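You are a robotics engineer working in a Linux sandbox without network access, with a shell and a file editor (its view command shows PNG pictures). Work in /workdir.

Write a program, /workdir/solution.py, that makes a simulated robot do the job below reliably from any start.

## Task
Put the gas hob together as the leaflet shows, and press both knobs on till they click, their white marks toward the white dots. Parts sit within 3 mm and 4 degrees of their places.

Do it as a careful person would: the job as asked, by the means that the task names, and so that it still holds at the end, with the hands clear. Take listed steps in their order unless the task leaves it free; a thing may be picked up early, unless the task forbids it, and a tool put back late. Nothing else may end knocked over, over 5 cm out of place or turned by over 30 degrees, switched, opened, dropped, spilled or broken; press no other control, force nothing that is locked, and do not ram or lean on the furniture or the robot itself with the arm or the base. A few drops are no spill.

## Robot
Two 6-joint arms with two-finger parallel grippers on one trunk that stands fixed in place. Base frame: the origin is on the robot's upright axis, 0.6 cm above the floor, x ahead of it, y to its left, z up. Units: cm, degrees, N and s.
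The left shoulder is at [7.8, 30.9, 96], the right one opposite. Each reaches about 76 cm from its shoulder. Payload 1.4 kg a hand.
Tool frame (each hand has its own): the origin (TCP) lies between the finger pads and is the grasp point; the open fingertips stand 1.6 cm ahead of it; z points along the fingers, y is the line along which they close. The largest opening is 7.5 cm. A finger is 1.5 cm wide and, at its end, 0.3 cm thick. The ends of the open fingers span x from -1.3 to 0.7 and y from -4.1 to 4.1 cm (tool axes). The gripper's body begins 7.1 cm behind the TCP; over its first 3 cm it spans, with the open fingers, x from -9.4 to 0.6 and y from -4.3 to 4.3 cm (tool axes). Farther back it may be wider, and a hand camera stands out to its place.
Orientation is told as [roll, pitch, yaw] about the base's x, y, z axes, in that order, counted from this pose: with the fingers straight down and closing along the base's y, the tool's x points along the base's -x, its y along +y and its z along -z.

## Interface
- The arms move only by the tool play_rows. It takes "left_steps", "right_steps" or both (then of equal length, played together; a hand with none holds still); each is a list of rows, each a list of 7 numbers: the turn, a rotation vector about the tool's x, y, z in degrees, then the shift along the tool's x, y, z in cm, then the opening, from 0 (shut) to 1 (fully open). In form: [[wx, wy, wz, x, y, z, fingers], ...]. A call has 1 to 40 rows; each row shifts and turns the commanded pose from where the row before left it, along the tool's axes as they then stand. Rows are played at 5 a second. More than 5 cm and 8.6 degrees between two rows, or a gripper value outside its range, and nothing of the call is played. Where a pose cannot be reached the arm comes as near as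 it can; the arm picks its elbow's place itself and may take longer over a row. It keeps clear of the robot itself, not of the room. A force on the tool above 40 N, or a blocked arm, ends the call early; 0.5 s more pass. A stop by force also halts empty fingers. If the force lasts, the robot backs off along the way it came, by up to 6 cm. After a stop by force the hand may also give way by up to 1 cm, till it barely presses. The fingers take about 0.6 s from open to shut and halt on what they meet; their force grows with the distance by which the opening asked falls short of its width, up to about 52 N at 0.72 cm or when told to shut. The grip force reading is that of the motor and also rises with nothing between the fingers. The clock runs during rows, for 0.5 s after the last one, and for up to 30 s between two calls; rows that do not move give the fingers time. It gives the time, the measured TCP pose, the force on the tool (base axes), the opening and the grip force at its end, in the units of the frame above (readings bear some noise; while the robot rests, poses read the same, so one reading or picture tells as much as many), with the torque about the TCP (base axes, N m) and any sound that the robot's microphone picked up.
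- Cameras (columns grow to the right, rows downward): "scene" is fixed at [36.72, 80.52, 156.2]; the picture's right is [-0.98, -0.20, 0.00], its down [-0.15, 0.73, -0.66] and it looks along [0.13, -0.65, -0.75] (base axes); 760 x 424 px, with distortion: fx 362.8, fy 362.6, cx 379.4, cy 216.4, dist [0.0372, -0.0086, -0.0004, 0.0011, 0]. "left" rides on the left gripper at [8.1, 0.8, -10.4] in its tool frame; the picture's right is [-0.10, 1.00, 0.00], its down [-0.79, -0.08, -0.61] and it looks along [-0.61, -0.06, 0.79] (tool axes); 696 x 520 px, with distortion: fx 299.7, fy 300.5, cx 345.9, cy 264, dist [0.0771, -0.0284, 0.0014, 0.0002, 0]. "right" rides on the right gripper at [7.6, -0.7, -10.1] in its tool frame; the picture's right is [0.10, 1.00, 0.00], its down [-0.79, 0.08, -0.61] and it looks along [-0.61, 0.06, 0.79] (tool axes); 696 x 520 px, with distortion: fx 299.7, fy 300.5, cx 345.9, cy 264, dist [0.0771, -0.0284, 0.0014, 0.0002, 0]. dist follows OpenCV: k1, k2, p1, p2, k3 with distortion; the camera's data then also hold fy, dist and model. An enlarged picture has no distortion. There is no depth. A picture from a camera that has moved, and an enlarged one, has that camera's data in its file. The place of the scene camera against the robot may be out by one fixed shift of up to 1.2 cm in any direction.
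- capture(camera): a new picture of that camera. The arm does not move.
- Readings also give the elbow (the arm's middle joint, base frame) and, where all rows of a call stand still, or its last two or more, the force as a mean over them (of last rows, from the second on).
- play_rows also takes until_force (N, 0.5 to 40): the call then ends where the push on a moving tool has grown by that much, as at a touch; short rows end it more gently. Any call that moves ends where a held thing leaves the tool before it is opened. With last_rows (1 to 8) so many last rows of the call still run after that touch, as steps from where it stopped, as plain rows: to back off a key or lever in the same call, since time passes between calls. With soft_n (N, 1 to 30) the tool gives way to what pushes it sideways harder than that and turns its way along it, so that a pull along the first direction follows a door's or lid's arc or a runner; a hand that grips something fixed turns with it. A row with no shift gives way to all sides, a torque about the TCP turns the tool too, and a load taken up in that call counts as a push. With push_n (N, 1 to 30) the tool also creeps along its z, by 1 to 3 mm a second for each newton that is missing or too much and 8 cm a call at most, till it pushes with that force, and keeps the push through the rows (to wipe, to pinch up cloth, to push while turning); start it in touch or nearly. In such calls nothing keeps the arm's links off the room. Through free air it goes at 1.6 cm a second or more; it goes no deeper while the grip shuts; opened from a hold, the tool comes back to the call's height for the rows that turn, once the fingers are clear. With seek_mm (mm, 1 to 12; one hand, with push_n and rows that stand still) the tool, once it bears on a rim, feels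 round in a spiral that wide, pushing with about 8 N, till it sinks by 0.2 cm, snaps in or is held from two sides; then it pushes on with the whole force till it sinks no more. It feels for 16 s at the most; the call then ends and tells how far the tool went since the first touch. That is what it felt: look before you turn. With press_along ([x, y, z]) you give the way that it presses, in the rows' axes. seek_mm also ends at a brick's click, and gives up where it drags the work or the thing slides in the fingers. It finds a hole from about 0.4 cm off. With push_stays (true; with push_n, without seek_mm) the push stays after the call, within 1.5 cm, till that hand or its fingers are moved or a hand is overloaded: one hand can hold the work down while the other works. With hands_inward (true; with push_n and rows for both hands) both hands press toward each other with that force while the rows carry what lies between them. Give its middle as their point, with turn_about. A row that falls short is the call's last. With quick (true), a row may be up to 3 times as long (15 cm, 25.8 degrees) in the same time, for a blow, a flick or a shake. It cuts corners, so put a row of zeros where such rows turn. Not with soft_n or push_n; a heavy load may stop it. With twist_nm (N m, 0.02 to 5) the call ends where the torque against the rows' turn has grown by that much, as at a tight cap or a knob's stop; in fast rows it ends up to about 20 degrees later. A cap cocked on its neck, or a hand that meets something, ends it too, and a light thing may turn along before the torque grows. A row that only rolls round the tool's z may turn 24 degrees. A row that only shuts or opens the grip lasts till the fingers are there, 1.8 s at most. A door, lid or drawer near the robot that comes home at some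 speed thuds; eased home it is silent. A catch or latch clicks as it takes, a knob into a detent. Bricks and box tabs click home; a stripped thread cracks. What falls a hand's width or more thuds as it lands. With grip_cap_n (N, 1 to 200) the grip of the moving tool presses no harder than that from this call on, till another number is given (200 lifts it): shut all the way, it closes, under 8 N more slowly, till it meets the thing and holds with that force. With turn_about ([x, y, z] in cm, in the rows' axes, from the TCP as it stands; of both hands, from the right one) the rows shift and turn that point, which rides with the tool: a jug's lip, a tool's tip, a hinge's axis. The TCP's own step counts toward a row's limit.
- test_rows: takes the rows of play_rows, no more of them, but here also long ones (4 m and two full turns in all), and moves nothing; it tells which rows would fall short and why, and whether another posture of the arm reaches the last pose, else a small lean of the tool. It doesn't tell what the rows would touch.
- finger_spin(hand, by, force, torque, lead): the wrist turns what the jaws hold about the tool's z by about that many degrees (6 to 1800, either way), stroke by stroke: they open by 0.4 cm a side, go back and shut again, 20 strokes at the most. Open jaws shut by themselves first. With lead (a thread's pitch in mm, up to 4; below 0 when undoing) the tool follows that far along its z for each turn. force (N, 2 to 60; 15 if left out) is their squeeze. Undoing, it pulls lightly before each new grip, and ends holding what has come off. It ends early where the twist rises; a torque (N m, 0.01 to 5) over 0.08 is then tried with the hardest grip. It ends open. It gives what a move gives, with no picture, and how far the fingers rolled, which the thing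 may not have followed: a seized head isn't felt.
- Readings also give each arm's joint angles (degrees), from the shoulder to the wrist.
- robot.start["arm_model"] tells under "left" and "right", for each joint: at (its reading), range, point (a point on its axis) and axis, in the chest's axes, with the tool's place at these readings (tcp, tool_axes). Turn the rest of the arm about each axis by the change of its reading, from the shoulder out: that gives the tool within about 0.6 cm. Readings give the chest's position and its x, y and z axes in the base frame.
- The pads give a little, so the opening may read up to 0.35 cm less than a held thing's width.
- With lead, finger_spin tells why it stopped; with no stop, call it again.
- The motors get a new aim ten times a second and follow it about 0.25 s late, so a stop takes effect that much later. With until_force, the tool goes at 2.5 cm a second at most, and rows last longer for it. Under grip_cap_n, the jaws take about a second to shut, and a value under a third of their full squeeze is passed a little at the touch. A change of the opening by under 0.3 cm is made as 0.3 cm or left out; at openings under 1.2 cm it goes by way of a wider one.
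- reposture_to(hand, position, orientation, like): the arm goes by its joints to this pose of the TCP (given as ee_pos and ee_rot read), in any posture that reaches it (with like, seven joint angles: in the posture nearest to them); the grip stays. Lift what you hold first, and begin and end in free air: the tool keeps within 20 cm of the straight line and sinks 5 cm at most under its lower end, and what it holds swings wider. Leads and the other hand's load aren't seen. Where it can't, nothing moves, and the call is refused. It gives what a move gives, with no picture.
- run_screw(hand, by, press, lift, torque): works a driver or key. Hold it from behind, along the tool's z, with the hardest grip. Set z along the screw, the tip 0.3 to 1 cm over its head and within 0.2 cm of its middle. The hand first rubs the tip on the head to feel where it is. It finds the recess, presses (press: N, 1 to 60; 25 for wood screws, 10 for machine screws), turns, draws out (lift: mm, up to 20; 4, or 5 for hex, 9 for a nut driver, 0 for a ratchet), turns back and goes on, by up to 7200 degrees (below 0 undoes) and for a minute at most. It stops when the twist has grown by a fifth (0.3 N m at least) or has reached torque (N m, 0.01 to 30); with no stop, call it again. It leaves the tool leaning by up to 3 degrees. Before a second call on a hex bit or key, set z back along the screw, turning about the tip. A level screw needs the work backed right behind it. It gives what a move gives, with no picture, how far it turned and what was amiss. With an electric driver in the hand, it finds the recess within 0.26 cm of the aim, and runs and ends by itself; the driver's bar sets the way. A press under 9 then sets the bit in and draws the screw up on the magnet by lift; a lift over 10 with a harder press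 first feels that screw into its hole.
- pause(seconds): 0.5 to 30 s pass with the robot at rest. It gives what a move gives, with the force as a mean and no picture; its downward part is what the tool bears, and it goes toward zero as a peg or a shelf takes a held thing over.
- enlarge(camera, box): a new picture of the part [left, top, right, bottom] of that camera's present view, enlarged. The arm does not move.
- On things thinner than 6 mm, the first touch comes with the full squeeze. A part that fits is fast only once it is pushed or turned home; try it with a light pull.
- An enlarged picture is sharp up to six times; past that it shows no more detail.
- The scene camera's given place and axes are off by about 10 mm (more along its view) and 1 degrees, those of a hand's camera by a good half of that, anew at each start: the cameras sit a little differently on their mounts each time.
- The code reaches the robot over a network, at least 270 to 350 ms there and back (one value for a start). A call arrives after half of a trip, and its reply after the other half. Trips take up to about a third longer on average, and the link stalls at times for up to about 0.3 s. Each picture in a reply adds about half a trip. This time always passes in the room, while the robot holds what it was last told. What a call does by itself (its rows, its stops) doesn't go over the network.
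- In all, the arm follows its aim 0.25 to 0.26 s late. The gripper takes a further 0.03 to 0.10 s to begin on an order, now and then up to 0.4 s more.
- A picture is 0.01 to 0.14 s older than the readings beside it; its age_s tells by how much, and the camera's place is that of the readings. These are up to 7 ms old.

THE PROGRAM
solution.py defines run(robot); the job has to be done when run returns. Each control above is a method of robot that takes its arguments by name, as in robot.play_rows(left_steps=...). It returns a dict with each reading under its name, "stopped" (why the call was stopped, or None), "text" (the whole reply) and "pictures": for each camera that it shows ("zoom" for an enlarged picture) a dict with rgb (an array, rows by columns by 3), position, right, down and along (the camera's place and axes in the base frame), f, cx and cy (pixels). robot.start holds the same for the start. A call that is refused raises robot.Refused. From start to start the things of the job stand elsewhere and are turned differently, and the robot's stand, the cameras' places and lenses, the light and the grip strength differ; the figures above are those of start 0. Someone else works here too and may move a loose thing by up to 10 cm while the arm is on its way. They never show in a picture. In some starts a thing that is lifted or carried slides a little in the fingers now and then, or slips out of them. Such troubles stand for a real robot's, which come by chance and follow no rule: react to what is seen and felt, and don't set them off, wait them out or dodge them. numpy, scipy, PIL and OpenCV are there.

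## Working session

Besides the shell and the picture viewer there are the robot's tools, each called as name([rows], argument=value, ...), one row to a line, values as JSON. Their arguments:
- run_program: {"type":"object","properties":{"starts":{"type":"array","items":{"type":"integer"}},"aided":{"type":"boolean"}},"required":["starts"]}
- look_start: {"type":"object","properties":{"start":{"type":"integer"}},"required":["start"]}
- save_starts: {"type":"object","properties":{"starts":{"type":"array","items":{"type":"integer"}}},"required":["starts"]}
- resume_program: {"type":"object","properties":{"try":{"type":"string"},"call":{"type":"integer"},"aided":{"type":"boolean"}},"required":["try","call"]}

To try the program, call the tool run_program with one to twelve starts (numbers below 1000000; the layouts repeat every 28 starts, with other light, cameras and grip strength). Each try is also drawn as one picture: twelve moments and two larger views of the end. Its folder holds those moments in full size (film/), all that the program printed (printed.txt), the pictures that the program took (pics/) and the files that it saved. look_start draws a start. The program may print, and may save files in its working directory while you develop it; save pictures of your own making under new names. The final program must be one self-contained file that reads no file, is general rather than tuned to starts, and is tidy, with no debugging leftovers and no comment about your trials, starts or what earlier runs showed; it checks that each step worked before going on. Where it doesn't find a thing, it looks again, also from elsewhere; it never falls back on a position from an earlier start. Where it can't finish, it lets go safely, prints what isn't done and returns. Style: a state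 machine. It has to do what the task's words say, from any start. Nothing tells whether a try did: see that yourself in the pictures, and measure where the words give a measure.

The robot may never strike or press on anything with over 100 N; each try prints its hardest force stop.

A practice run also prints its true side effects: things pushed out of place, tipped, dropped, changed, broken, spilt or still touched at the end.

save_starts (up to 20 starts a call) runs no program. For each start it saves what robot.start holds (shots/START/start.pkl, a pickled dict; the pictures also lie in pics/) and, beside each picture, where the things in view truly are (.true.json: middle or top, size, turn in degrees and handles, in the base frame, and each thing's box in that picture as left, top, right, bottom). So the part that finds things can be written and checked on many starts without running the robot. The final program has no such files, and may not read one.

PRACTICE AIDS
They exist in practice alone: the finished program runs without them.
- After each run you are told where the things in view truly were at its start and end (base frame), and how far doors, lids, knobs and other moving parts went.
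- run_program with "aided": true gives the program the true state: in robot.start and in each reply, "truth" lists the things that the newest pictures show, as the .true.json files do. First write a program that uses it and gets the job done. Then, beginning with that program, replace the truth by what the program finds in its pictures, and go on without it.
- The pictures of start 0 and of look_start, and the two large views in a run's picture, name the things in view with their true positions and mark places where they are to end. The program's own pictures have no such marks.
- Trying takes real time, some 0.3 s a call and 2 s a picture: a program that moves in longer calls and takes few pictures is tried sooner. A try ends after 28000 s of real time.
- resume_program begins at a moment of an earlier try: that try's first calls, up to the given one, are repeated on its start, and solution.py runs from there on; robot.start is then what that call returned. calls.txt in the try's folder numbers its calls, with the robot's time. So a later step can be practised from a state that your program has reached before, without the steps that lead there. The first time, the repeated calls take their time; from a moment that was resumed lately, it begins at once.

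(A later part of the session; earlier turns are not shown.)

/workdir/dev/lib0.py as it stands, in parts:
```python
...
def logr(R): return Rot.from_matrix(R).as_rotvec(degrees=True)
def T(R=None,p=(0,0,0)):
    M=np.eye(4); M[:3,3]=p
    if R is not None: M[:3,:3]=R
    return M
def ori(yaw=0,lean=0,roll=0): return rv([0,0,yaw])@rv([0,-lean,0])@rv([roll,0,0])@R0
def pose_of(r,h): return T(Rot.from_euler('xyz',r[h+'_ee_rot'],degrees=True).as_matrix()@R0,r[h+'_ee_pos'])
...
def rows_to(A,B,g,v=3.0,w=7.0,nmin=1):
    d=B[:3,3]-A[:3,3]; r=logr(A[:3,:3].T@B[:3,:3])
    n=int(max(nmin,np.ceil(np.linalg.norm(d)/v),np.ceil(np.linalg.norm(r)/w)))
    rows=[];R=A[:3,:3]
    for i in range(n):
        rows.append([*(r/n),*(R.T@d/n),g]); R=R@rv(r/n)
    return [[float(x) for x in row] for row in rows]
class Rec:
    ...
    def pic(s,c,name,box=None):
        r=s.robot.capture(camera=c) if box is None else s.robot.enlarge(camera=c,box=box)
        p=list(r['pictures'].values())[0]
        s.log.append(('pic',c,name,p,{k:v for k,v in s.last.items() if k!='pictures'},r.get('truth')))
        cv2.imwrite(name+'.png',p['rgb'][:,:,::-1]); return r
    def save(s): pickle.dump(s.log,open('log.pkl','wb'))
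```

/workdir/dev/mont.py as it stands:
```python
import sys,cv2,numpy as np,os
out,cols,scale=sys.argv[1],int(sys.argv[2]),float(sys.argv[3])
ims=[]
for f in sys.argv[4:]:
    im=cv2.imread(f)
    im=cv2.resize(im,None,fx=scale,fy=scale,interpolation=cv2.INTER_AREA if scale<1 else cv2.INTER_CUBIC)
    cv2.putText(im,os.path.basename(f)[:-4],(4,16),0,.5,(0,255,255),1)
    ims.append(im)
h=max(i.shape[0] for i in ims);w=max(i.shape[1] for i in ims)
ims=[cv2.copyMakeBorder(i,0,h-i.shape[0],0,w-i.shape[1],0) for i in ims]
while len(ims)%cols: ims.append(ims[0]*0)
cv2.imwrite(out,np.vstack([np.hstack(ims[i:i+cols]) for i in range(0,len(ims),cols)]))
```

```bash
cd /workdir; cut -c1-200 runs/005_start1/printed.txt | grep -v "^{'st" | grep -v '^right_\|^left_\|^chest' | sed 's/ 7.5 None \[\]//; s/ 7.49 None \[\]//' ; cd runs/005_start1; python3 ../../dev/mont.py ../../view/a.png 3 0.9 a[0-8].png
```

```text
right t 1.3 cmd [ 32.58 -22.05  99.07] err [ 0.01 -0.01  0.  ] [0. 0. 0.] F [0.1, 0.1, 0.2] q [14.0, 10.4, 0.0, 90.8, 78.7, 89.3, 13.7]
clock: 1.3
right joints allow a turn about the tool's z of: [110.0, -140.0]
right t 2.8 cmd [ 32.58 -22.05  99.07] err [ 0.01 -0.01  0.  ] [0. 0. 0.] F [-0.9, -0.6, -0.7] q [14.0, 10.4, 0.0, 90.8, 78.7, 89.3, 13.7]
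right t 5.6 cmd [ 25. -48. 102.] err [ 0.17  0.3  -0.36] [-0.2 -0.6 -1.1] F [-1.5, 0.2, -1.3] q [-39.7, 6.5, 0.0, 89.3, 83.6, 89.8, -18.6]
left t 8.3 cmd [ 40.  20. 100.] err [0.43 0.27 0.21] [-0.6 -2.2 -1.1] F [-3.3, 0.5, -2.0] q [14.2, 28.0, 0.0, 64.1, 85.6, 89.9, 13.0]
clock: 8.3
left joints allow a turn about the tool's z of: [0.0, -100.0]
taken dict_keys(['stopped', 'text', 'taken', 'truth', 'pictures'])
left t 10.2 cmd [ 40.  20. 100.] err [0.5  0.02 0.25] [-0.6 -2.3 -0.1] F [-2.3, 0.5, -1.8] q [14.3, 28.2, 0.0, 63.7, 85.7, 90.0, 14.2]
left t 11.7 cmd [ 40.  20. 100.] err [0.5  0.02 0.25] [-0.6 -2.3 -0.1] F [-3.3, 1.5, -0.8] q [14.3, 28.2, 0.0, 63.7, 85.7, 90.0, 14.2]
left t 12.7 cmd [ 40.2  20.  100. ] err [0.51 0.   0.19] [-0.7 -2.4 -0.1] F [-3.4, 2.4, -2.7] q [14.3, 28.6, 0.0, 63.3, 85.6, 90.0, 14.2]
left t 13.8 cmd [ 40.4  20.  100. ] err [ 0.61 -0.05  0.09] [-0.7 -2.6 -0.1] F [-3.6, 1.4, -3.5] q [14.3, 29.2, 0.0, 62.6, 85.6, 90.0, 14.2]
left t 14.8 cmd [ 40.6  20.  100. ] err [ 0.55 -0.06  0.02] [-0.7 -2.6 -0.1] F [-3.5, 0.6, -2.8] q [14.3, 29.5, 0.0, 62.3, 85.5, 90.0, 14.2]
left t 15.8 cmd [ 40.8  20.  100. ] err [ 0.51 -0.1  -0.03] [-0.7 -2.7 -0. ] F [-4.0, 1.5, -3.0] q [14.3, 29.8, 0.0, 61.9, 85.5, 90.0, 14.2]
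left t 16.9 cmd [ 41.  20. 100.] err [ 0.31 -0.1  -0.02] [-0.7 -2.7 -0. ] F [-4.2, 0.9, -2.2] q [14.2, 29.8, 0.0, 61.9, 85.5, 90.0, 14.2]
left t 17.9 cmd [ 41.2  20.  100. ] err [ 0.12 -0.08 -0.02] [-0.7 -2.7 -0. ] F [-3.1, 1.3, -2.8] q [14.2, 29.8, 0.0, 61.9, 85.5, 90.0, 14.2]
left t 18.9 cmd [ 41.  20. 100.] err [ 0.32 -0.12  0.  ] [-0.7 -2.7 -0.1] F [-2.6, 1.3, -0.9] q [14.3, 29.8, 0.0, 61.8, 85.5, 90.0, 14.2]
left t 20.0 cmd [ 40.8  20.  100. ] err [ 0.53 -0.13  0.02] [-0.7 -2.8 -0.1] F [1.6, 0.3, 0.0] q [14.3, 29.8, 0.0, 61.7, 85.6, 90.0, 14.2]
left t 21.1 cmd [ 40.6  20.  100. ] err [ 0.52 -0.07 -0.24] [-0.6 -2.1 -0.1] F [2.1, -0.4, 0.8] q [14.3, 29.9, 0.0, 62.3, 85.6, 90.0, 14.2]
left t 22.1 cmd [ 40.4  20.  100. ] err [ 0.36  0.   -0.61] [-0.3 -1.1 -0.1] F [3.4, -0.6, 1.4] q [14.3, 29.9, 0.0, 63.4, 85.6, 90.0, 14.2]
left t 23.2 cmd [ 40.2  20.  100. ] err [ 0.28  0.05 -0.88] [-0.1 -0.3 -0.1] F [4.0, -0.3, 1.9] q [14.3, 29.8, 0.0, 64.1, 85.7, 90.0, 14.2]
left t 24.2 cmd [ 40.  20. 100.] err [ 0.29  0.06 -0.78] [-0.1 -0.3 -0.1] F [3.6, -0.7, 0.5] q [14.4, 29.4, 0.0, 64.6, 85.7, 90.0, 14.3]
left t 25.3 cmd [ 40.   20.2 100. ] err [ 0.14 -0.05 -0.83] [ 0.   0.  -0.1] F [3.5, -0.4, 1.7] q [14.3, 29.2, 0.0, 65.1, 85.7, 90.0, 14.2]
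left t 26.3 cmd [ 40.   20.4 100. ] err [ 0.07 -0.14 -0.89] [0.  0.1 0. ] F [3.2, -1.4, 1.8] q [14.2, 29.1, 0.0, 65.4, 85.7, 90.0, 14.2]
left t 27.4 cmd [ 40.   20.6 100. ] err [ 0.08 -0.21 -0.85] [-0.   0.1  0.1] F [3.0, -1.6, 1.6] q [14.0, 29.0, 0.0, 65.5, 85.7, 90.0, 14.2]
left t 28.4 cmd [ 40.   20.8 100. ] err [ 0.01 -0.38 -0.78] [-0.   0.1  0.1] F [4.1, -0.7, 1.5] q [14.0, 28.8, 0.0, 65.6, 85.7, 90.0, 14.0]
left t 29.5 cmd [ 40.  21. 100.] err [-0.08 -0.43 -0.77] [0.  0.2 0. ] F [3.7, -0.6, 1.8] q [13.8, 28.5, 0.0, 66.0, 85.7, 90.0, 13.9]
left t 30.5 cmd [ 40.   21.2 100. ] err [-0.08 -0.35 -0.77] [-0.   0.2  0.1] F [3.9, -1.1, 1.0] q [13.4, 28.5, 0.0, 66.1, 85.7, 90.0, 13.5]
left t 31.6 cmd [ 40.  21. 100.] err [-0.08 -0.14 -0.78] [0.  0.2 0. ] F [2.9, -1.0, 0.4] q [13.4, 28.5, 0.0, 66.1, 85.7, 90.0, 13.4]
left t 32.6 cmd [ 40.   20.8 100. ] err [-0.12 -0.03 -0.79] [ 0.   0.2 -0.1] F [1.3, -1.0, -0.6] q [13.6, 28.5, 0.0, 66.1, 85.7, 90.0, 13.5]
left t 33.6 cmd [ 40.   20.6 100. ] err [-0.15  0.09 -0.76] [ 0.   0.3 -0.2] F [1.5, -0.8, 0.9] q [13.7, 28.5, 0.0, 66.1, 85.7, 90.0, 13.5]
left t 34.7 cmd [ 40.   20.4 100. ] err [-0.16  0.25 -0.76] [ 0.   0.3 -0.2] F [1.6, -0.4, -0.4] q [13.8, 28.5, 0.0, 66.1, 85.7, 90.0, 13.6]
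left t 35.8 cmd [ 40.   20.2 100. ] err [-0.19  0.25 -0.78] [ 0.   0.3 -0.1] F [0.5, 0.0, 0.0] q [14.0, 28.5, 0.0, 66.1, 85.7, 90.0, 13.9]
left t 36.8 cmd [ 40.  20. 100.] err [-0.2   0.34 -0.79] [ 0.   0.2 -0.1] F [1.6, 0.0, -0.3] q [14.2, 28.5, 0.0, 66.1, 85.6, 90.0, 14.1]
left t 37.8 cmd [ 40.   20.  100.2] err [-0.24  0.33 -0.99] [ 0.   0.3 -0.1] F [-1.7, 0.1, -1.5] q [14.2, 28.5, 0.0, 66.1, 85.7, 90.0, 14.1]
left t 38.9 cmd [ 40.   20.  100.4] err [-0.2   0.32 -1.12] [ 0.   0.2 -0.1] F [-1.3, 0.5, -1.2] q [14.2, 28.5, 0.0, 66.0, 85.7, 90.0, 14.1]
left t 39.9 cmd [ 40.   20.  100.6] err [-0.06  0.29 -1.16] [-0.1 -0.3 -0.1] F [-1.3, -0.5, -1.2] q [14.2, 28.5, 0.0, 65.5, 85.8, 90.0, 14.2]
left t 40.9 cmd [ 40.   20.  100.8] err [ 0.11  0.26 -1.15] [-0.2 -0.8 -0.1] F [-0.3, -0.1, -1.7] q [14.2, 28.5, 0.0, 64.9, 85.8, 90.0, 14.1]
left t 42.0 cmd [ 40.  20. 101.] err [ 0.11  0.25 -1.33] [-0.2 -0.8 -0.1] F [-1.6, 0.8, -1.9] q [14.2, 28.5, 0.0, 64.9, 85.8, 90.0, 14.1]
left t 43.0 cmd [ 40.   20.  101.2] err [ 0.11  0.25 -1.53] [-0.2 -0.8 -0.1] F [-0.8, 0.9, -2.9] q [14.2, 28.5, 0.0, 64.9, 85.8, 90.0, 14.1]
left t 44.2 cmd [ 40.  20. 101.] err [ 0.12  0.15 -1.32] [-0.2 -0.8 -0.1] F [-0.9, 0.8, -1.6] q [14.3, 28.5, 0.0, 64.9, 85.8, 90.0, 14.2]
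left t 45.2 cmd [ 40.   20.  100.8] err [ 0.14  0.14 -1.12] [-0.3 -0.9 -0.1] F [2.2, -0.4, 0.7] q [14.4, 28.5, 0.0, 64.9, 85.8, 90.0, 14.2]
left t 46.3 cmd [ 40.   20.  100.6] err [ 0.16  0.13 -0.93] [-0.3 -0.9 -0.1] F [2.4, 0.3, 1.2] q [14.4, 28.5, 0.0, 64.8, 85.7, 90.0, 14.2]
left t 47.3 cmd [ 40.   20.  100.4] err [ 0.1   0.14 -0.8 ] [-0.2 -0.7 -0.1] F [2.6, -0.7, 1.4] q [14.4, 28.5, 0.0, 65.1, 85.7, 90.0, 14.2]
left t 48.4 cmd [ 40.   20.  100.2] err [-0.1   0.2  -0.88] [-0.1 -0.1 -0.1] F [2.3, -1.0, 0.9] q [14.4, 28.5, 0.0, 65.8, 85.6, 90.0, 14.2]
left t 49.4 cmd [ 40.  20. 100.] err [-0.24  0.23 -0.87] [ 0.   0.3 -0.1] F [3.9, 0.5, 0.8] q [14.4, 28.5, 0.0, 66.3, 85.5, 90.0, 14.2]
left t 51.0 cmd [42. 18. 92.] err [-0.2   0.19  0.32] [-0.4 -1.1 -0.2] F [0.6, 0.0, 1.0] q [16.4, 32.6, 0.0, 75.2, 71.0, 89.9, 16.2]
left t 53.2 cmd [36. 12. 97.] err [ 1.74  1.66 -1.78] [-0.5 -7.2 -0.4] F [-3.4, 1.9, -1.5] q [23.0, 35.6, 0.0, 66.0, 85.4, 86.5, 22.2]
left t 56.2 cmd [42. 12. 92.] err [ 1.37  1.35 -0.74] [-0.8 -4.5  1.5] F [0.6, 0.6, 0.8] q [25.9, 37.7, 0.0, 69.1, 68.8, 91.3, -12.7]
left t 59.9 cmd [42. 16. 92.] err [ 1.26  1.45 -2.06] [ 0.4 -3.4 -1.2] F [3.8, -0.6, 0.8] q [14.7, 32.5, 0.0, 80.6, 63.7, 91.2, 43.4]
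left t 62.7 cmd [42. 16. 92.] err [ 1.35  1.49 -1.93] [-0.5 -2.7  1.2] F [2.3, -1.2, 0.6] q [19.5, 18.1, 0.0, 102.0, 38.3, 97.4, 19.4]
left t 64.8 cmd [42. 16. 90.] err [ 1.26  1.51 -2.23] [-0.1 -1.9  0.2] F [3.4, -0.4, 0.6] q [23.0, 8.4, 0.0, 127.3, 4.8, 105.3, 17.8]
left t 67.0 cmd [43. 19. 85.] err [ 2.    1.49 -0.85] [ 0.1 -4.4  1.4] F [0.4, -0.8, 1.1] q [12.9, 12.6, 0.0, 138.5, -20.2, 86.7, -4.8]
left t 70.8 cmd [40.  8. 90.] err [ 1.51  1.37 -1.21] [-1.8 -5.2  1.1] F [-3.3, 1.9, -1.4] q [35.0, 34.9, 0.0, 79.7, 60.1, 91.6, -43.9]
```

View /workdir/view/a.png

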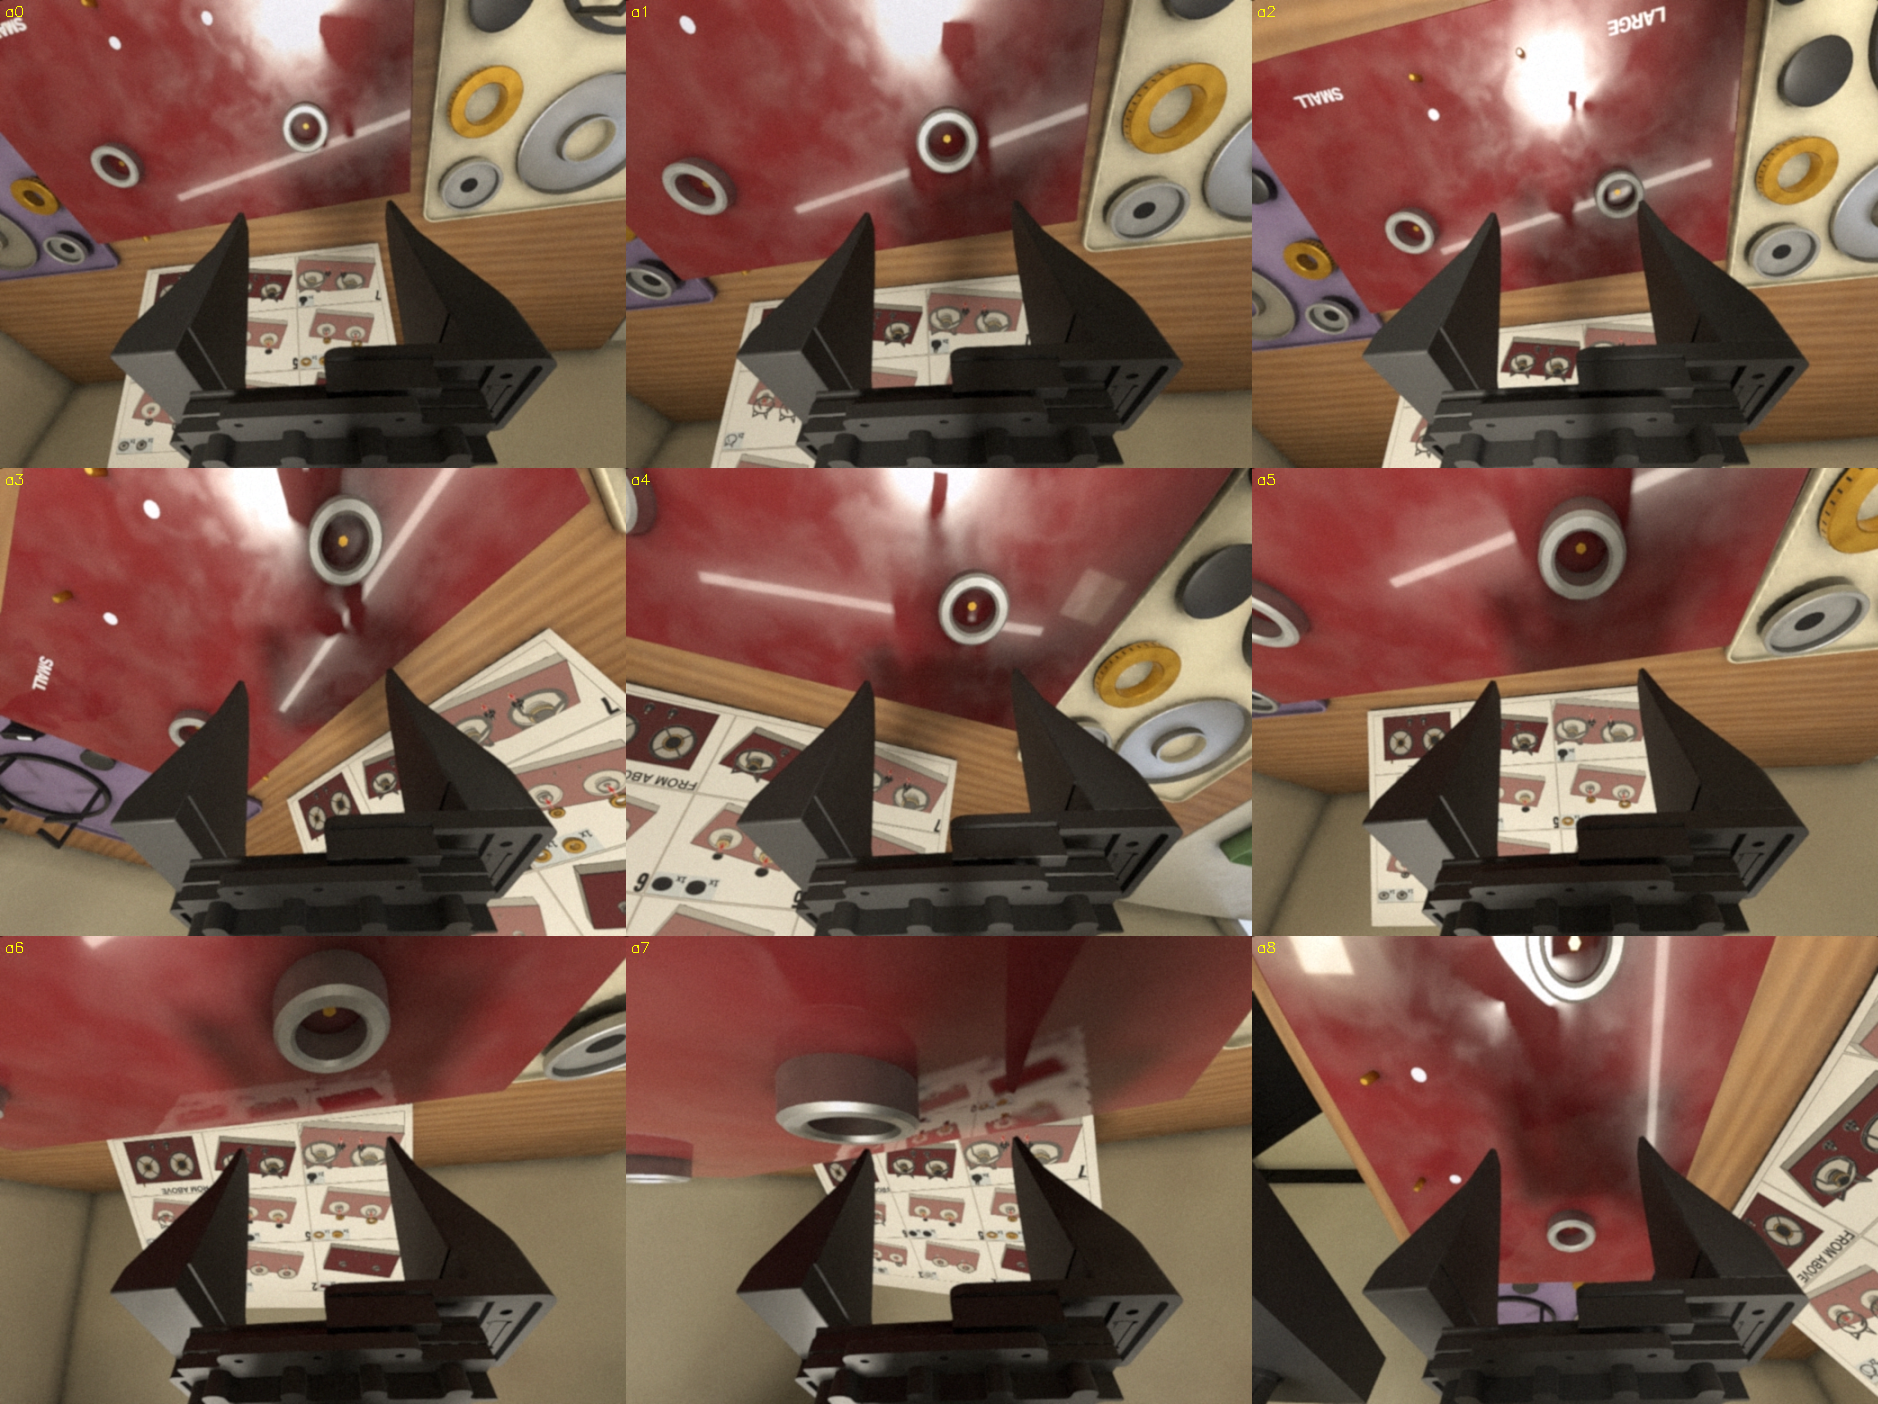

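```bash
cd /workdir; cat >> dev/lib0.py <<'E'
J=[0,1,3,4,5,6]
class Kin:
    def __init__(s,m,chest=(0,0,96.)):
        s.at=np.array(m['at'])[J]; s.pt=np.array(m['point'])[J]+chest; ax=np.array(m['axis'])[J]
        s.ax=ax/np.linalg.norm(ax,axis=1)[:,None]; s.rng=np.array(m['range'])[J]
        s.tool=T(Rot.from_matrix(np.array(m['tool_axes']).T).as_matrix(),np.array(m['tcp'])+chest)
    def frames(s,q):
        M=np.eye(4);P=[];A=[]
        for d,p,a in zip(np.radians(q-s.at),s.pt,s.ax):
            P.append(M[:3,:3]@p+M[:3,3]);A.append(M[:3,:3]@a)
            R=cv2.Rodrigues(a*d)[0]; M=M@T(R,p-R@p)
        return M@s.tool,np.array(P),np.array(A)
    def fk(s,q): return s.frames(np.asarray(q,float))[0]
    def ik(s,B,q):
        q=np.array(q,float)
        for i in range(60):
            M,P,A=s.frames(q)
            e=np.r_[B[:3,3]-M[:3,3],20*np.radians(logr(B[:3,:3]@M[:3,:3].T))]
            if np.abs(e).max()<1e-4: break
            Jm=np.vstack([np.cross(A,M[:3,3]-P).T,20*A.T])
            d=np.degrees(np.linalg.solve(Jm.T@Jm+.05*np.eye(6),Jm.T@e))
            q=np.clip(q+d*min(1,15/np.abs(d).max()),s.rng[:,0],s.rng[:,1])
        return q,np.abs(e).max()
def q_of(r,h): return np.array(r[h+'_joint angles'])[J]
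E
cat > dev/t1.py <<'E'
from lib0 import *
np.set_printoptions(precision=2,suppress=True,linewidth=200)
st=pickle.load(open('../shots/1/start.pkl','rb')); K=Kin(st['arm_model']['left'])
M,P,A=K.frames(np.array([0,0,90,90,90,0.]));print(M,P,A,sep='\n')
K2=Kin(st['arm_model']['right']);M,P,A=K2.frames(np.array([0,0,90,90,90,0.]));print(M,P,A,sep='\n')
log=pickle.load(open('../runs/005_start1/log.pkl','rb'))
for e in log[:45]:
    if e[0]=='go' and e[1]=='left':
        q=q_of(e[3],'left'); M=pose_of(e[3],'left')
        qm,_=K.ik(M,q); qc,_=K.ik(e[2],q)
        print(qc[:4],qm-qc)
E
cd dev; python3 t1.py
```

```text
[[ -1.    -0.    -0.    28.1 ]
 [ -0.     1.    -0.    30.  ]
 [  0.    -0.    -1.   104.37]
 [  0.     0.     0.     1.  ]]
[[  6.    30.    91.91]
 [  8.    30.    96.  ]
 [  8.    30.   122.4 ]
 [ 32.5   30.   128.4 ]
 [ 36.45  30.   121.  ]
 [ 32.5   30.   117.46]]
[[ 0.  0. -1.]
 [-0.  1.  0.]
 [-0.  1. -0.]
 [-0.  1. -0.]
 [ 1.  0. -0.]
 [ 0.  0.  1.]]
[[ -1.     0.    -0.    28.1 ]
 [  0.     1.     0.   -30.  ]
 [  0.     0.    -1.   104.37]
 [  0.     0.     0.     1.  ]]
[[  6.   -30.    91.91]
 [  8.   -30.    96.  ]
 [  8.   -29.99 122.4 ]
 [ 32.5  -30.   128.4 ]
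 [ 36.45 -30.   121.  ]
 [ 32.49 -30.   117.47]]
[[ 0.  0.  1.]
 [-0.  1.  0.]
 [-0.  1. -0.]
 [-0.  1. -0.]
 [-1. -0.  0.]
 [-0.  0. -1.]]
[14.6  29.4  62.86 87.72] [-0.45 -1.44  1.34 -2.18 -0.09 -1.56]
[14.6  29.4  62.86 87.72] [-0.2  -1.22  0.9  -2.06 -0.01 -0.31]
[14.6  29.4  62.86 87.72] [-0.2  -1.22  0.9  -2.06 -0.01 -0.31]
[14.53 29.95 62.03 88.  ] [-0.21 -1.36  1.25 -2.38 -0.09 -0.32]
[14.46 30.5  61.17 88.  ] [-0.15 -1.34  1.45 -2.48 -0.04 -0.27]
[14.39 31.07 60.3  88.  ] [-0.12 -1.56  1.95 -2.47 -0.04 -0.23]
[14.32 31.64 59.4  88.  ] [-0.04 -1.81  2.46 -2.5  -0.01 -0.06]
[14.25 32.22 58.49 88.  ] [ 0.03 -2.38  3.35 -2.47 -0.01  0.01]
[14.18 32.81 57.55 88.  ] [ 0.06 -2.96  4.27 -2.46 -0.01  0.05]
[14.25 32.22 58.49 88.  ] [ 0.06 -2.33  3.21 -2.39 -0.02 -0.06]
[14.32 31.64 59.4  88.  ] [ 0.01 -1.81  2.33 -2.46  0.01 -0.11]
[14.39 31.07 60.3  88.  ] [-0.1  -1.2   2.07 -2.43 -0.07 -0.21]
[14.46 30.5  61.17 88.  ] [-0.12 -0.66  2.25 -2.41 -0.02 -0.23]
[14.53 29.95 62.03 88.  ] [-0.17 -0.1   2.13 -2.34 -0.02 -0.27]
[14.6  29.4  62.86 87.72] [-0.19 -0.02  1.78 -2.07 -0.02 -0.29]
[14.32 29.26 63.08 87.65] [ 0.03 -0.01  1.93 -1.92 -0.   -0.07]
[14.04 29.12 63.29 87.58] [ 0.16 -0.06  2.16 -2.   -0.02  0.16]
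[13.76 28.99 63.49 87.51] [ 0.25  0.03  1.93 -1.87 -0.02  0.35]
[13.48 28.86 63.69 87.44] [ 0.51 -0.01  1.84 -1.73 -0.02  0.61]
[13.2  28.73 63.88 87.38] [ 0.61 -0.1   1.97 -1.67 -0.05  0.61]
[12.91 28.61 64.07 87.31] [ 0.49 -0.16  2.05 -1.7  -0.05  0.59]
[13.2  28.73 63.88 87.38] [ 0.21 -0.29  2.27 -1.79 -0.05  0.21]
[13.48 28.86 63.69 87.44] [ 0.07 -0.47  2.56 -1.9  -0.05 -0.03]
[13.76 28.99 63.49 87.51] [-0.08 -0.5   2.57 -1.77 -0.07 -0.28]
[14.04 29.12 63.29 87.58] [-0.3  -0.64  2.77 -1.84 -0.07 -0.5 ]
[14.32 29.26 63.08 87.65] [-0.3  -0.74  2.97 -1.94 -0.07 -0.4 ]
[14.6  29.4  62.86 87.72] [-0.41 -0.94  3.29 -2.15 -0.05 -0.51]
[14.6  29.52 62.22 88.  ] [-0.4  -1.05  3.94 -2.34 -0.07 -0.5 ]
[14.6  29.65 61.56 88.  ] [-0.39 -1.14  4.36 -2.24 -0.05 -0.49]
[14.6  29.78 60.88 88.  ] [-0.38 -1.38  4.74 -2.35 -0.02 -0.48]
[14.6  29.93 60.17 88.  ] [-0.39 -1.52  4.87 -2.29  0.   -0.49]
[14.6  30.08 59.44 88.  ] [-0.38 -1.66  5.53 -2.23  0.   -0.48]
[14.6  30.25 58.69 88.  ] [-0.38 -1.82  6.28 -2.23  0.   -0.48]
[14.6  30.08 59.44 88.  ] [-0.24 -1.56  5.36 -2.16  0.   -0.34]
[14.6  29.93 60.17 88.  ] [-0.26 -1.48  4.73 -2.3  -0.07 -0.37]
[14.6  29.78 60.88 88.  ] [-0.26 -1.28  3.96 -2.3  -0.07 -0.36]
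[14.6  29.65 61.56 88.  ] [-0.23 -1.1   3.41 -2.25 -0.02 -0.33]
[14.6  29.52 62.22 88.  ] [-0.26 -1.    3.54 -2.41 -0.07 -0.36]
[14.6  29.4  62.86 87.72] [-0.26 -0.9   3.43 -2.23 -0.07 -0.36]
[16.55 34.57 73.09 72.33] [-0.18 -1.89  2.08 -1.36 -0.08 -0.38]
```

```bash
cd /workdir; cat >> dev/lib0.py <<'E'
class Rec2(Rec):
    def __init__(s,robot):
        super().__init__(robot); s.K={h:Kin(robot.start['arm_model'][h]) for h in s.cmd}
        s.q={h:s.K[h].ik(s.cmd[h],q_of(robot.start,h))[0] for h in s.cmd}
    def goq(s,h,qs,tag='',**kw):
        rows=[]
        for q in qs:
            B=s.K[h].fk(q); rows+=rows_to(s.cmd[h],B,s.g[h],4.5,8.3); s.cmd[h]=B; s.q[h]=np.array(q)
        r=s.robot.play_rows(**{h+'_steps':rows},**kw); s.last=r
        qm=s.K[h].ik(pose_of(r,h),q_of(r,h))[0]
        s.log.append(('goq',h,tag,s.q[h].copy(),qm,s.cmd[h].copy(),{k:v for k,v in r.items() if k not in('pictures','truth')}))
        return qm
    def gop(s,h,B,tag=''):
        q,e=s.K[h].ik(B,s.q[h]); q=np.clip(q,s.K[h].rng[:,0]+5,s.K[h].rng[:,1]-5)
        if e>.01: print('unreach',tag,e)
        return s.goq(h,[q,q],tag)
E
cat > dev/e2.py <<'E'
def run(robot):
    np.set_printoptions(suppress=True)
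    b=Rec2(robot); h='left'
    b.gop('right',T(ori(-20,0),[25,-48,102]))
    b.gop(h,T(ori(-20,5),[38,17,92]))
    q0=b.q[h].copy()
    sg=np.array([1,-1,1,1,1,1])
    k=0
    for a in list(np.arange(0,3,.15))+list(np.arange(3,-3,-.15))+list(np.arange(-3,0,.15)):
        b.goq(h,[q0+a*sg],'ramp')
        if k%5==0: b.pic(h,f'r{k}')
        k+=1
    rng=np.random.default_rng(0)
    amp=np.array([1,2,2.4,2,1,1])
    for mode in range(3):
        for i in range(8):
            b.goq(h,[q0+rng.uniform(-3,3,6)]*2,'away')
            if mode==0: seq=[q0+amp*(-1)**j*(1-j/10) for j in range(11)]
            if mode==1: seq=[q0+amp*(-1)**(j//2)*(1-(j//2)/6) for j in range(14)]
            if mode==2: seq=[q0+amp*(-1)**j*(1-j/24) for j in range(25)]
            b.goq(h,seq,f'dither{mode}')
            if mode==2: b.pic(h,f'd{i}')
    k=0
    for yaw,lean,p in [(0,-10,[36,12,92]),(20,30,[48,40,88]),(20,45,[50,41,82]),(20,45,[41,39,82]),(20,20,[41,39,84]),(20,45,[46,50,86]),(30,20,[46,53,86]),(30,0,[30,50,90]),(0,0,[28,37,84]),(50,30,[30,48,88]),(-70,30,[28,36,88])]:
        b.gop(h,T(ori(yaw,lean),np.array(p)+[0,0,95-p[2]]));b.gop(h,T(ori(yaw,lean),p)); b.pic(h,f'a{k}'); b.pic(h,f'z{k}',[200,60,500,285]); k+=1
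        b.gop(h,T(ori(yaw,lean),np.array(p)+[0,0,95-p[2]]))
    b.save()
E
cat dev/lib0.py dev/e2.py > solution.py
```

```text
(no output)
```

run_program(starts=[1])

```text
start 1: the program ran to its end; ended at 325 s after 209 calls; force stops 0; side effects: none; picture: runs/006_start1/film.png
truly, at the start (base frame, cm): gas hob middle [40.1, 8.0, 78.1], turned -81.0 degrees; drip plate middle [45.9, 53.0, 75.2], turned 96.0 degrees; large burner base middle [50.8, 40.4, 75.9], turned 96.0 degrees; large flame ring middle [40.8, 39.4, 75.5], turned 96.0 degrees; large burner cap middle [31.4, 38.1, 75.4], turned 96.0 degrees; pan support middle [27.0, 50.9, 77.6], turned -84.0 degrees; drip plate middle [57.2, -35.0, 75.2], turned 96.0 degrees; small burner base middle [59.4, -21.7, 75.9], turned 96.0 degrees; small flame ring middle [50.1, -21.0, 75.5], turned 67.0 degrees; small burner cap middle [39.9, -23.4, 75.4], turned 96.0 degrees; pan support middle [38.3, -36.8, 77.6], turned -84.0 degrees; gas knob middle [24.0, 34.7, 75.8], turned -150.0 degrees; gas knob middle [31.5, -24.1, 75.8], turned -49.0 degrees; cream burner tray middle [36.4, 47.7, 74.9], turned -84.0 degrees; purple burner tray middle [46.8, -31.8, 74.9], turned -84.0 degrees
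truly, at the end (base frame, cm): gas hob middle [40.1, 8.0, 78.1], turned -81.0 degrees; drip plate middle [45.9, 53.0, 75.2], turned 96.0 degrees; large burner base middle [50.8, 40.4, 75.9], turned 96.0 degrees; large flame ring middle [40.8, 39.4, 75.5], turned 96.0 degrees; large burner cap middle [31.4, 38.1, 75.4], turned 96.0 degrees; pan support middle [27.0, 50.9, 77.6], turned -84.0 degrees; drip plate middle [57.2, -35.0, 75.2], turned 96.0 degrees; small burner base middle [59.4, -21.7, 75.9], turned 96.0 degrees; small flame ring middle [50.1, -21.0, 75.5], turned 67.0 degrees; small burner cap middle [39.9, -23.4, 75.4], turned 96.0 degrees; pan support middle [38.3, -36.8, 77.6], turned -84.0 degrees; gas knob middle [24.0, 34.7, 75.8], turned -150.0 degrees; gas knob middle [31.5, -24.1, 75.8], turned -49.0 degrees; cream burner tray middle [36.4, 47.7, 74.9], turned -84.0 degrees; purple burner tray middle [46.8, -31.8, 74.9], turned -84.0 degrees
```

```bash
cd /workdir; cat runs/006_start1/printed.txt; cat > dev/t2.py <<'E'
from lib0 import *
np.set_printoptions(precision=2,suppress=True,linewidth=200)
log=pickle.load(open('../runs/006_start1/log.pkl','rb'))
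r=[e for e in log if e[0]=='goq' and e[2]=='ramp']
qc=np.array([e[3] for e in r]);qm=np.array([e[4] for e in r]);q0=qc[0];print(q0)
im=np.full((600,900,3),255,np.uint8)
for j in range(6):
    o=np.array([150+300*(j%3),150+300*(j//3)])
    cv2.line(im,tuple(o+[-135,135]),tuple(o+[135,-135]),(200,200,200))
    for t in range(-3,4):
        cv2.line(im,tuple(o+[-135,45*t]),tuple(o+[135,45*t]),(230,230,230));cv2.line(im,tuple(o+[45*t,-135]),tuple(o+[45*t,135]),(230,230,230))
    pts=(o+45*np.c_[qc[:,j]-q0[j],-(qm[:,j]-q0[j])]).astype(np.int32)
    cv2.polylines(im,[pts],False,(0,0,255))
    for p in pts: cv2.circle(im,tuple(p),1,(0,0,0),-1)
cv2.imwrite('../view/b.png',im)
for m in range(3):
    print(m)
    for e in log:
        if e[0]=='goq' and e[2]==f'dither{m}': print(e[4]-e[3], pose_of(e[6],'left')[:3,3]-e[5][:3,3],e[6]['left_contact_force'])
E
cd dev; python3 t2.py; cd ../runs/006_start1;  python3 ../../dev/mont.py ../../view/a.png 3 0.9 z[1-9].png
```

```text
[21.95 22.13 91.07 61.79 90.17  1.94]
0
[ 0.   -0.12  0.19  0.15  0.41  0.2 ] [-0.1   0.15  0.  ] [-0.5, 0.2, -0.8]
[-0.09  0.37  0.05  0.08  0.38 -0.09] [-0.02  0.19 -0.23] [1.1, -1.0, -0.5]
[-0.1  -0.06 -0.28  0.25  0.4   0.  ] [0.1  0.15 0.15] [1.2, -0.7, 0.2]
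[-0.13  0.39 -0.54  0.26  0.3   0.07] [0.18 0.1  0.  ] [0.9, -0.8, -0.1]
[-0.09  0.35 -0.42  0.38  0.4   0.11] [ 0.08  0.14 -0.02] [1.3, -0.7, 0.1]
[-0.15  0.24  0.2   0.16  0.28 -0.05] [-0.11  0.23 -0.21] [-1.2, 0.4, -0.9]
[-0.13  0.66 -0.36  0.31  0.28 -0.03] [ 0.06  0.15 -0.22] [2.2, -1.2, -0.1]
[-0.08  0.53 -0.01  0.38 -0.02  0.13] [-0.17  0.1  -0.28] [-0.1, -0.9, -1.4]
1
[-0.24  0.52 -0.69  0.38  0.29 -0.04] [ 0.22  0.16 -0.01] [0.3, 0.8, -0.6]
[-0.39 -0.26  0.29  0.08  0.2   0.01] [-0.04  0.33  0.04] [-2.2, 0.7, 0.0]
[-0.2   0.27 -0.13  0.27  0.19  0.1 ] [ 0.    0.18 -0.09] [0.5, -0.2, -0.9]
[-0.35  0.21 -0.48  0.48  0.19 -0.05] [0.12 0.24 0.09] [-1.0, -0.3, -0.1]
[-0.34  0.4  -0.73  0.44  0.18 -0.24] [0.24 0.2  0.08] [0.0, 0.2, -0.5]
[-0.34  0.28 -0.19  0.12  0.29 -0.04] [ 0.13  0.26 -0.08] [-1.4, 0.3, -0.9]
[-0.33  0.69 -0.44  0.26  0.38 -0.03] [ 0.17  0.27 -0.21] [0.4, -0.5, 0.2]
[-0.45  0.19  0.64 -0.43  0.37 -0.15] [ 0.    0.42 -0.38] [-0.4, -0.2, -0.7]
2
[-0.5   0.14 -0.07  0.13  0.26 -0.4 ] [ 0.12  0.39 -0.05] [0.1, -0.9, 0.0]
[-0.35  0.17  0.19 -0.25  0.29 -0.05] [ 0.11  0.28 -0.18] [1.5, -0.2, -0.5]
[-0.14  0.4   0.17 -0.25  0.38 -0.13] [ 0.07  0.19 -0.3 ] [1.2, -0.6, -0.4]
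[-0.29  0.08  0.44 -0.11  0.18 -0.08] [-0.08  0.28 -0.22] [-1.3, -0.1, 0.0]
[-0.24  0.1  -0.01 -0.18  0.18 -0.24] [ 0.15  0.17 -0.06] [-0.9, 0.4, -0.1]
[-0.32  0.26  0.37 -0.33  0.3   0.08] [ 0.04  0.28 -0.31] [0.5, 0.3, -0.5]
[-0.11  0.16  0.45 -0.3   0.4   0.19] [-0.04  0.2  -0.28] [-0.1, 0.5, -0.5]
[-0.09  0.03  0.49 -0.5   0.42  0.21] [ 0.03  0.16 -0.23] [1.3, -0.2, 0.6]
```

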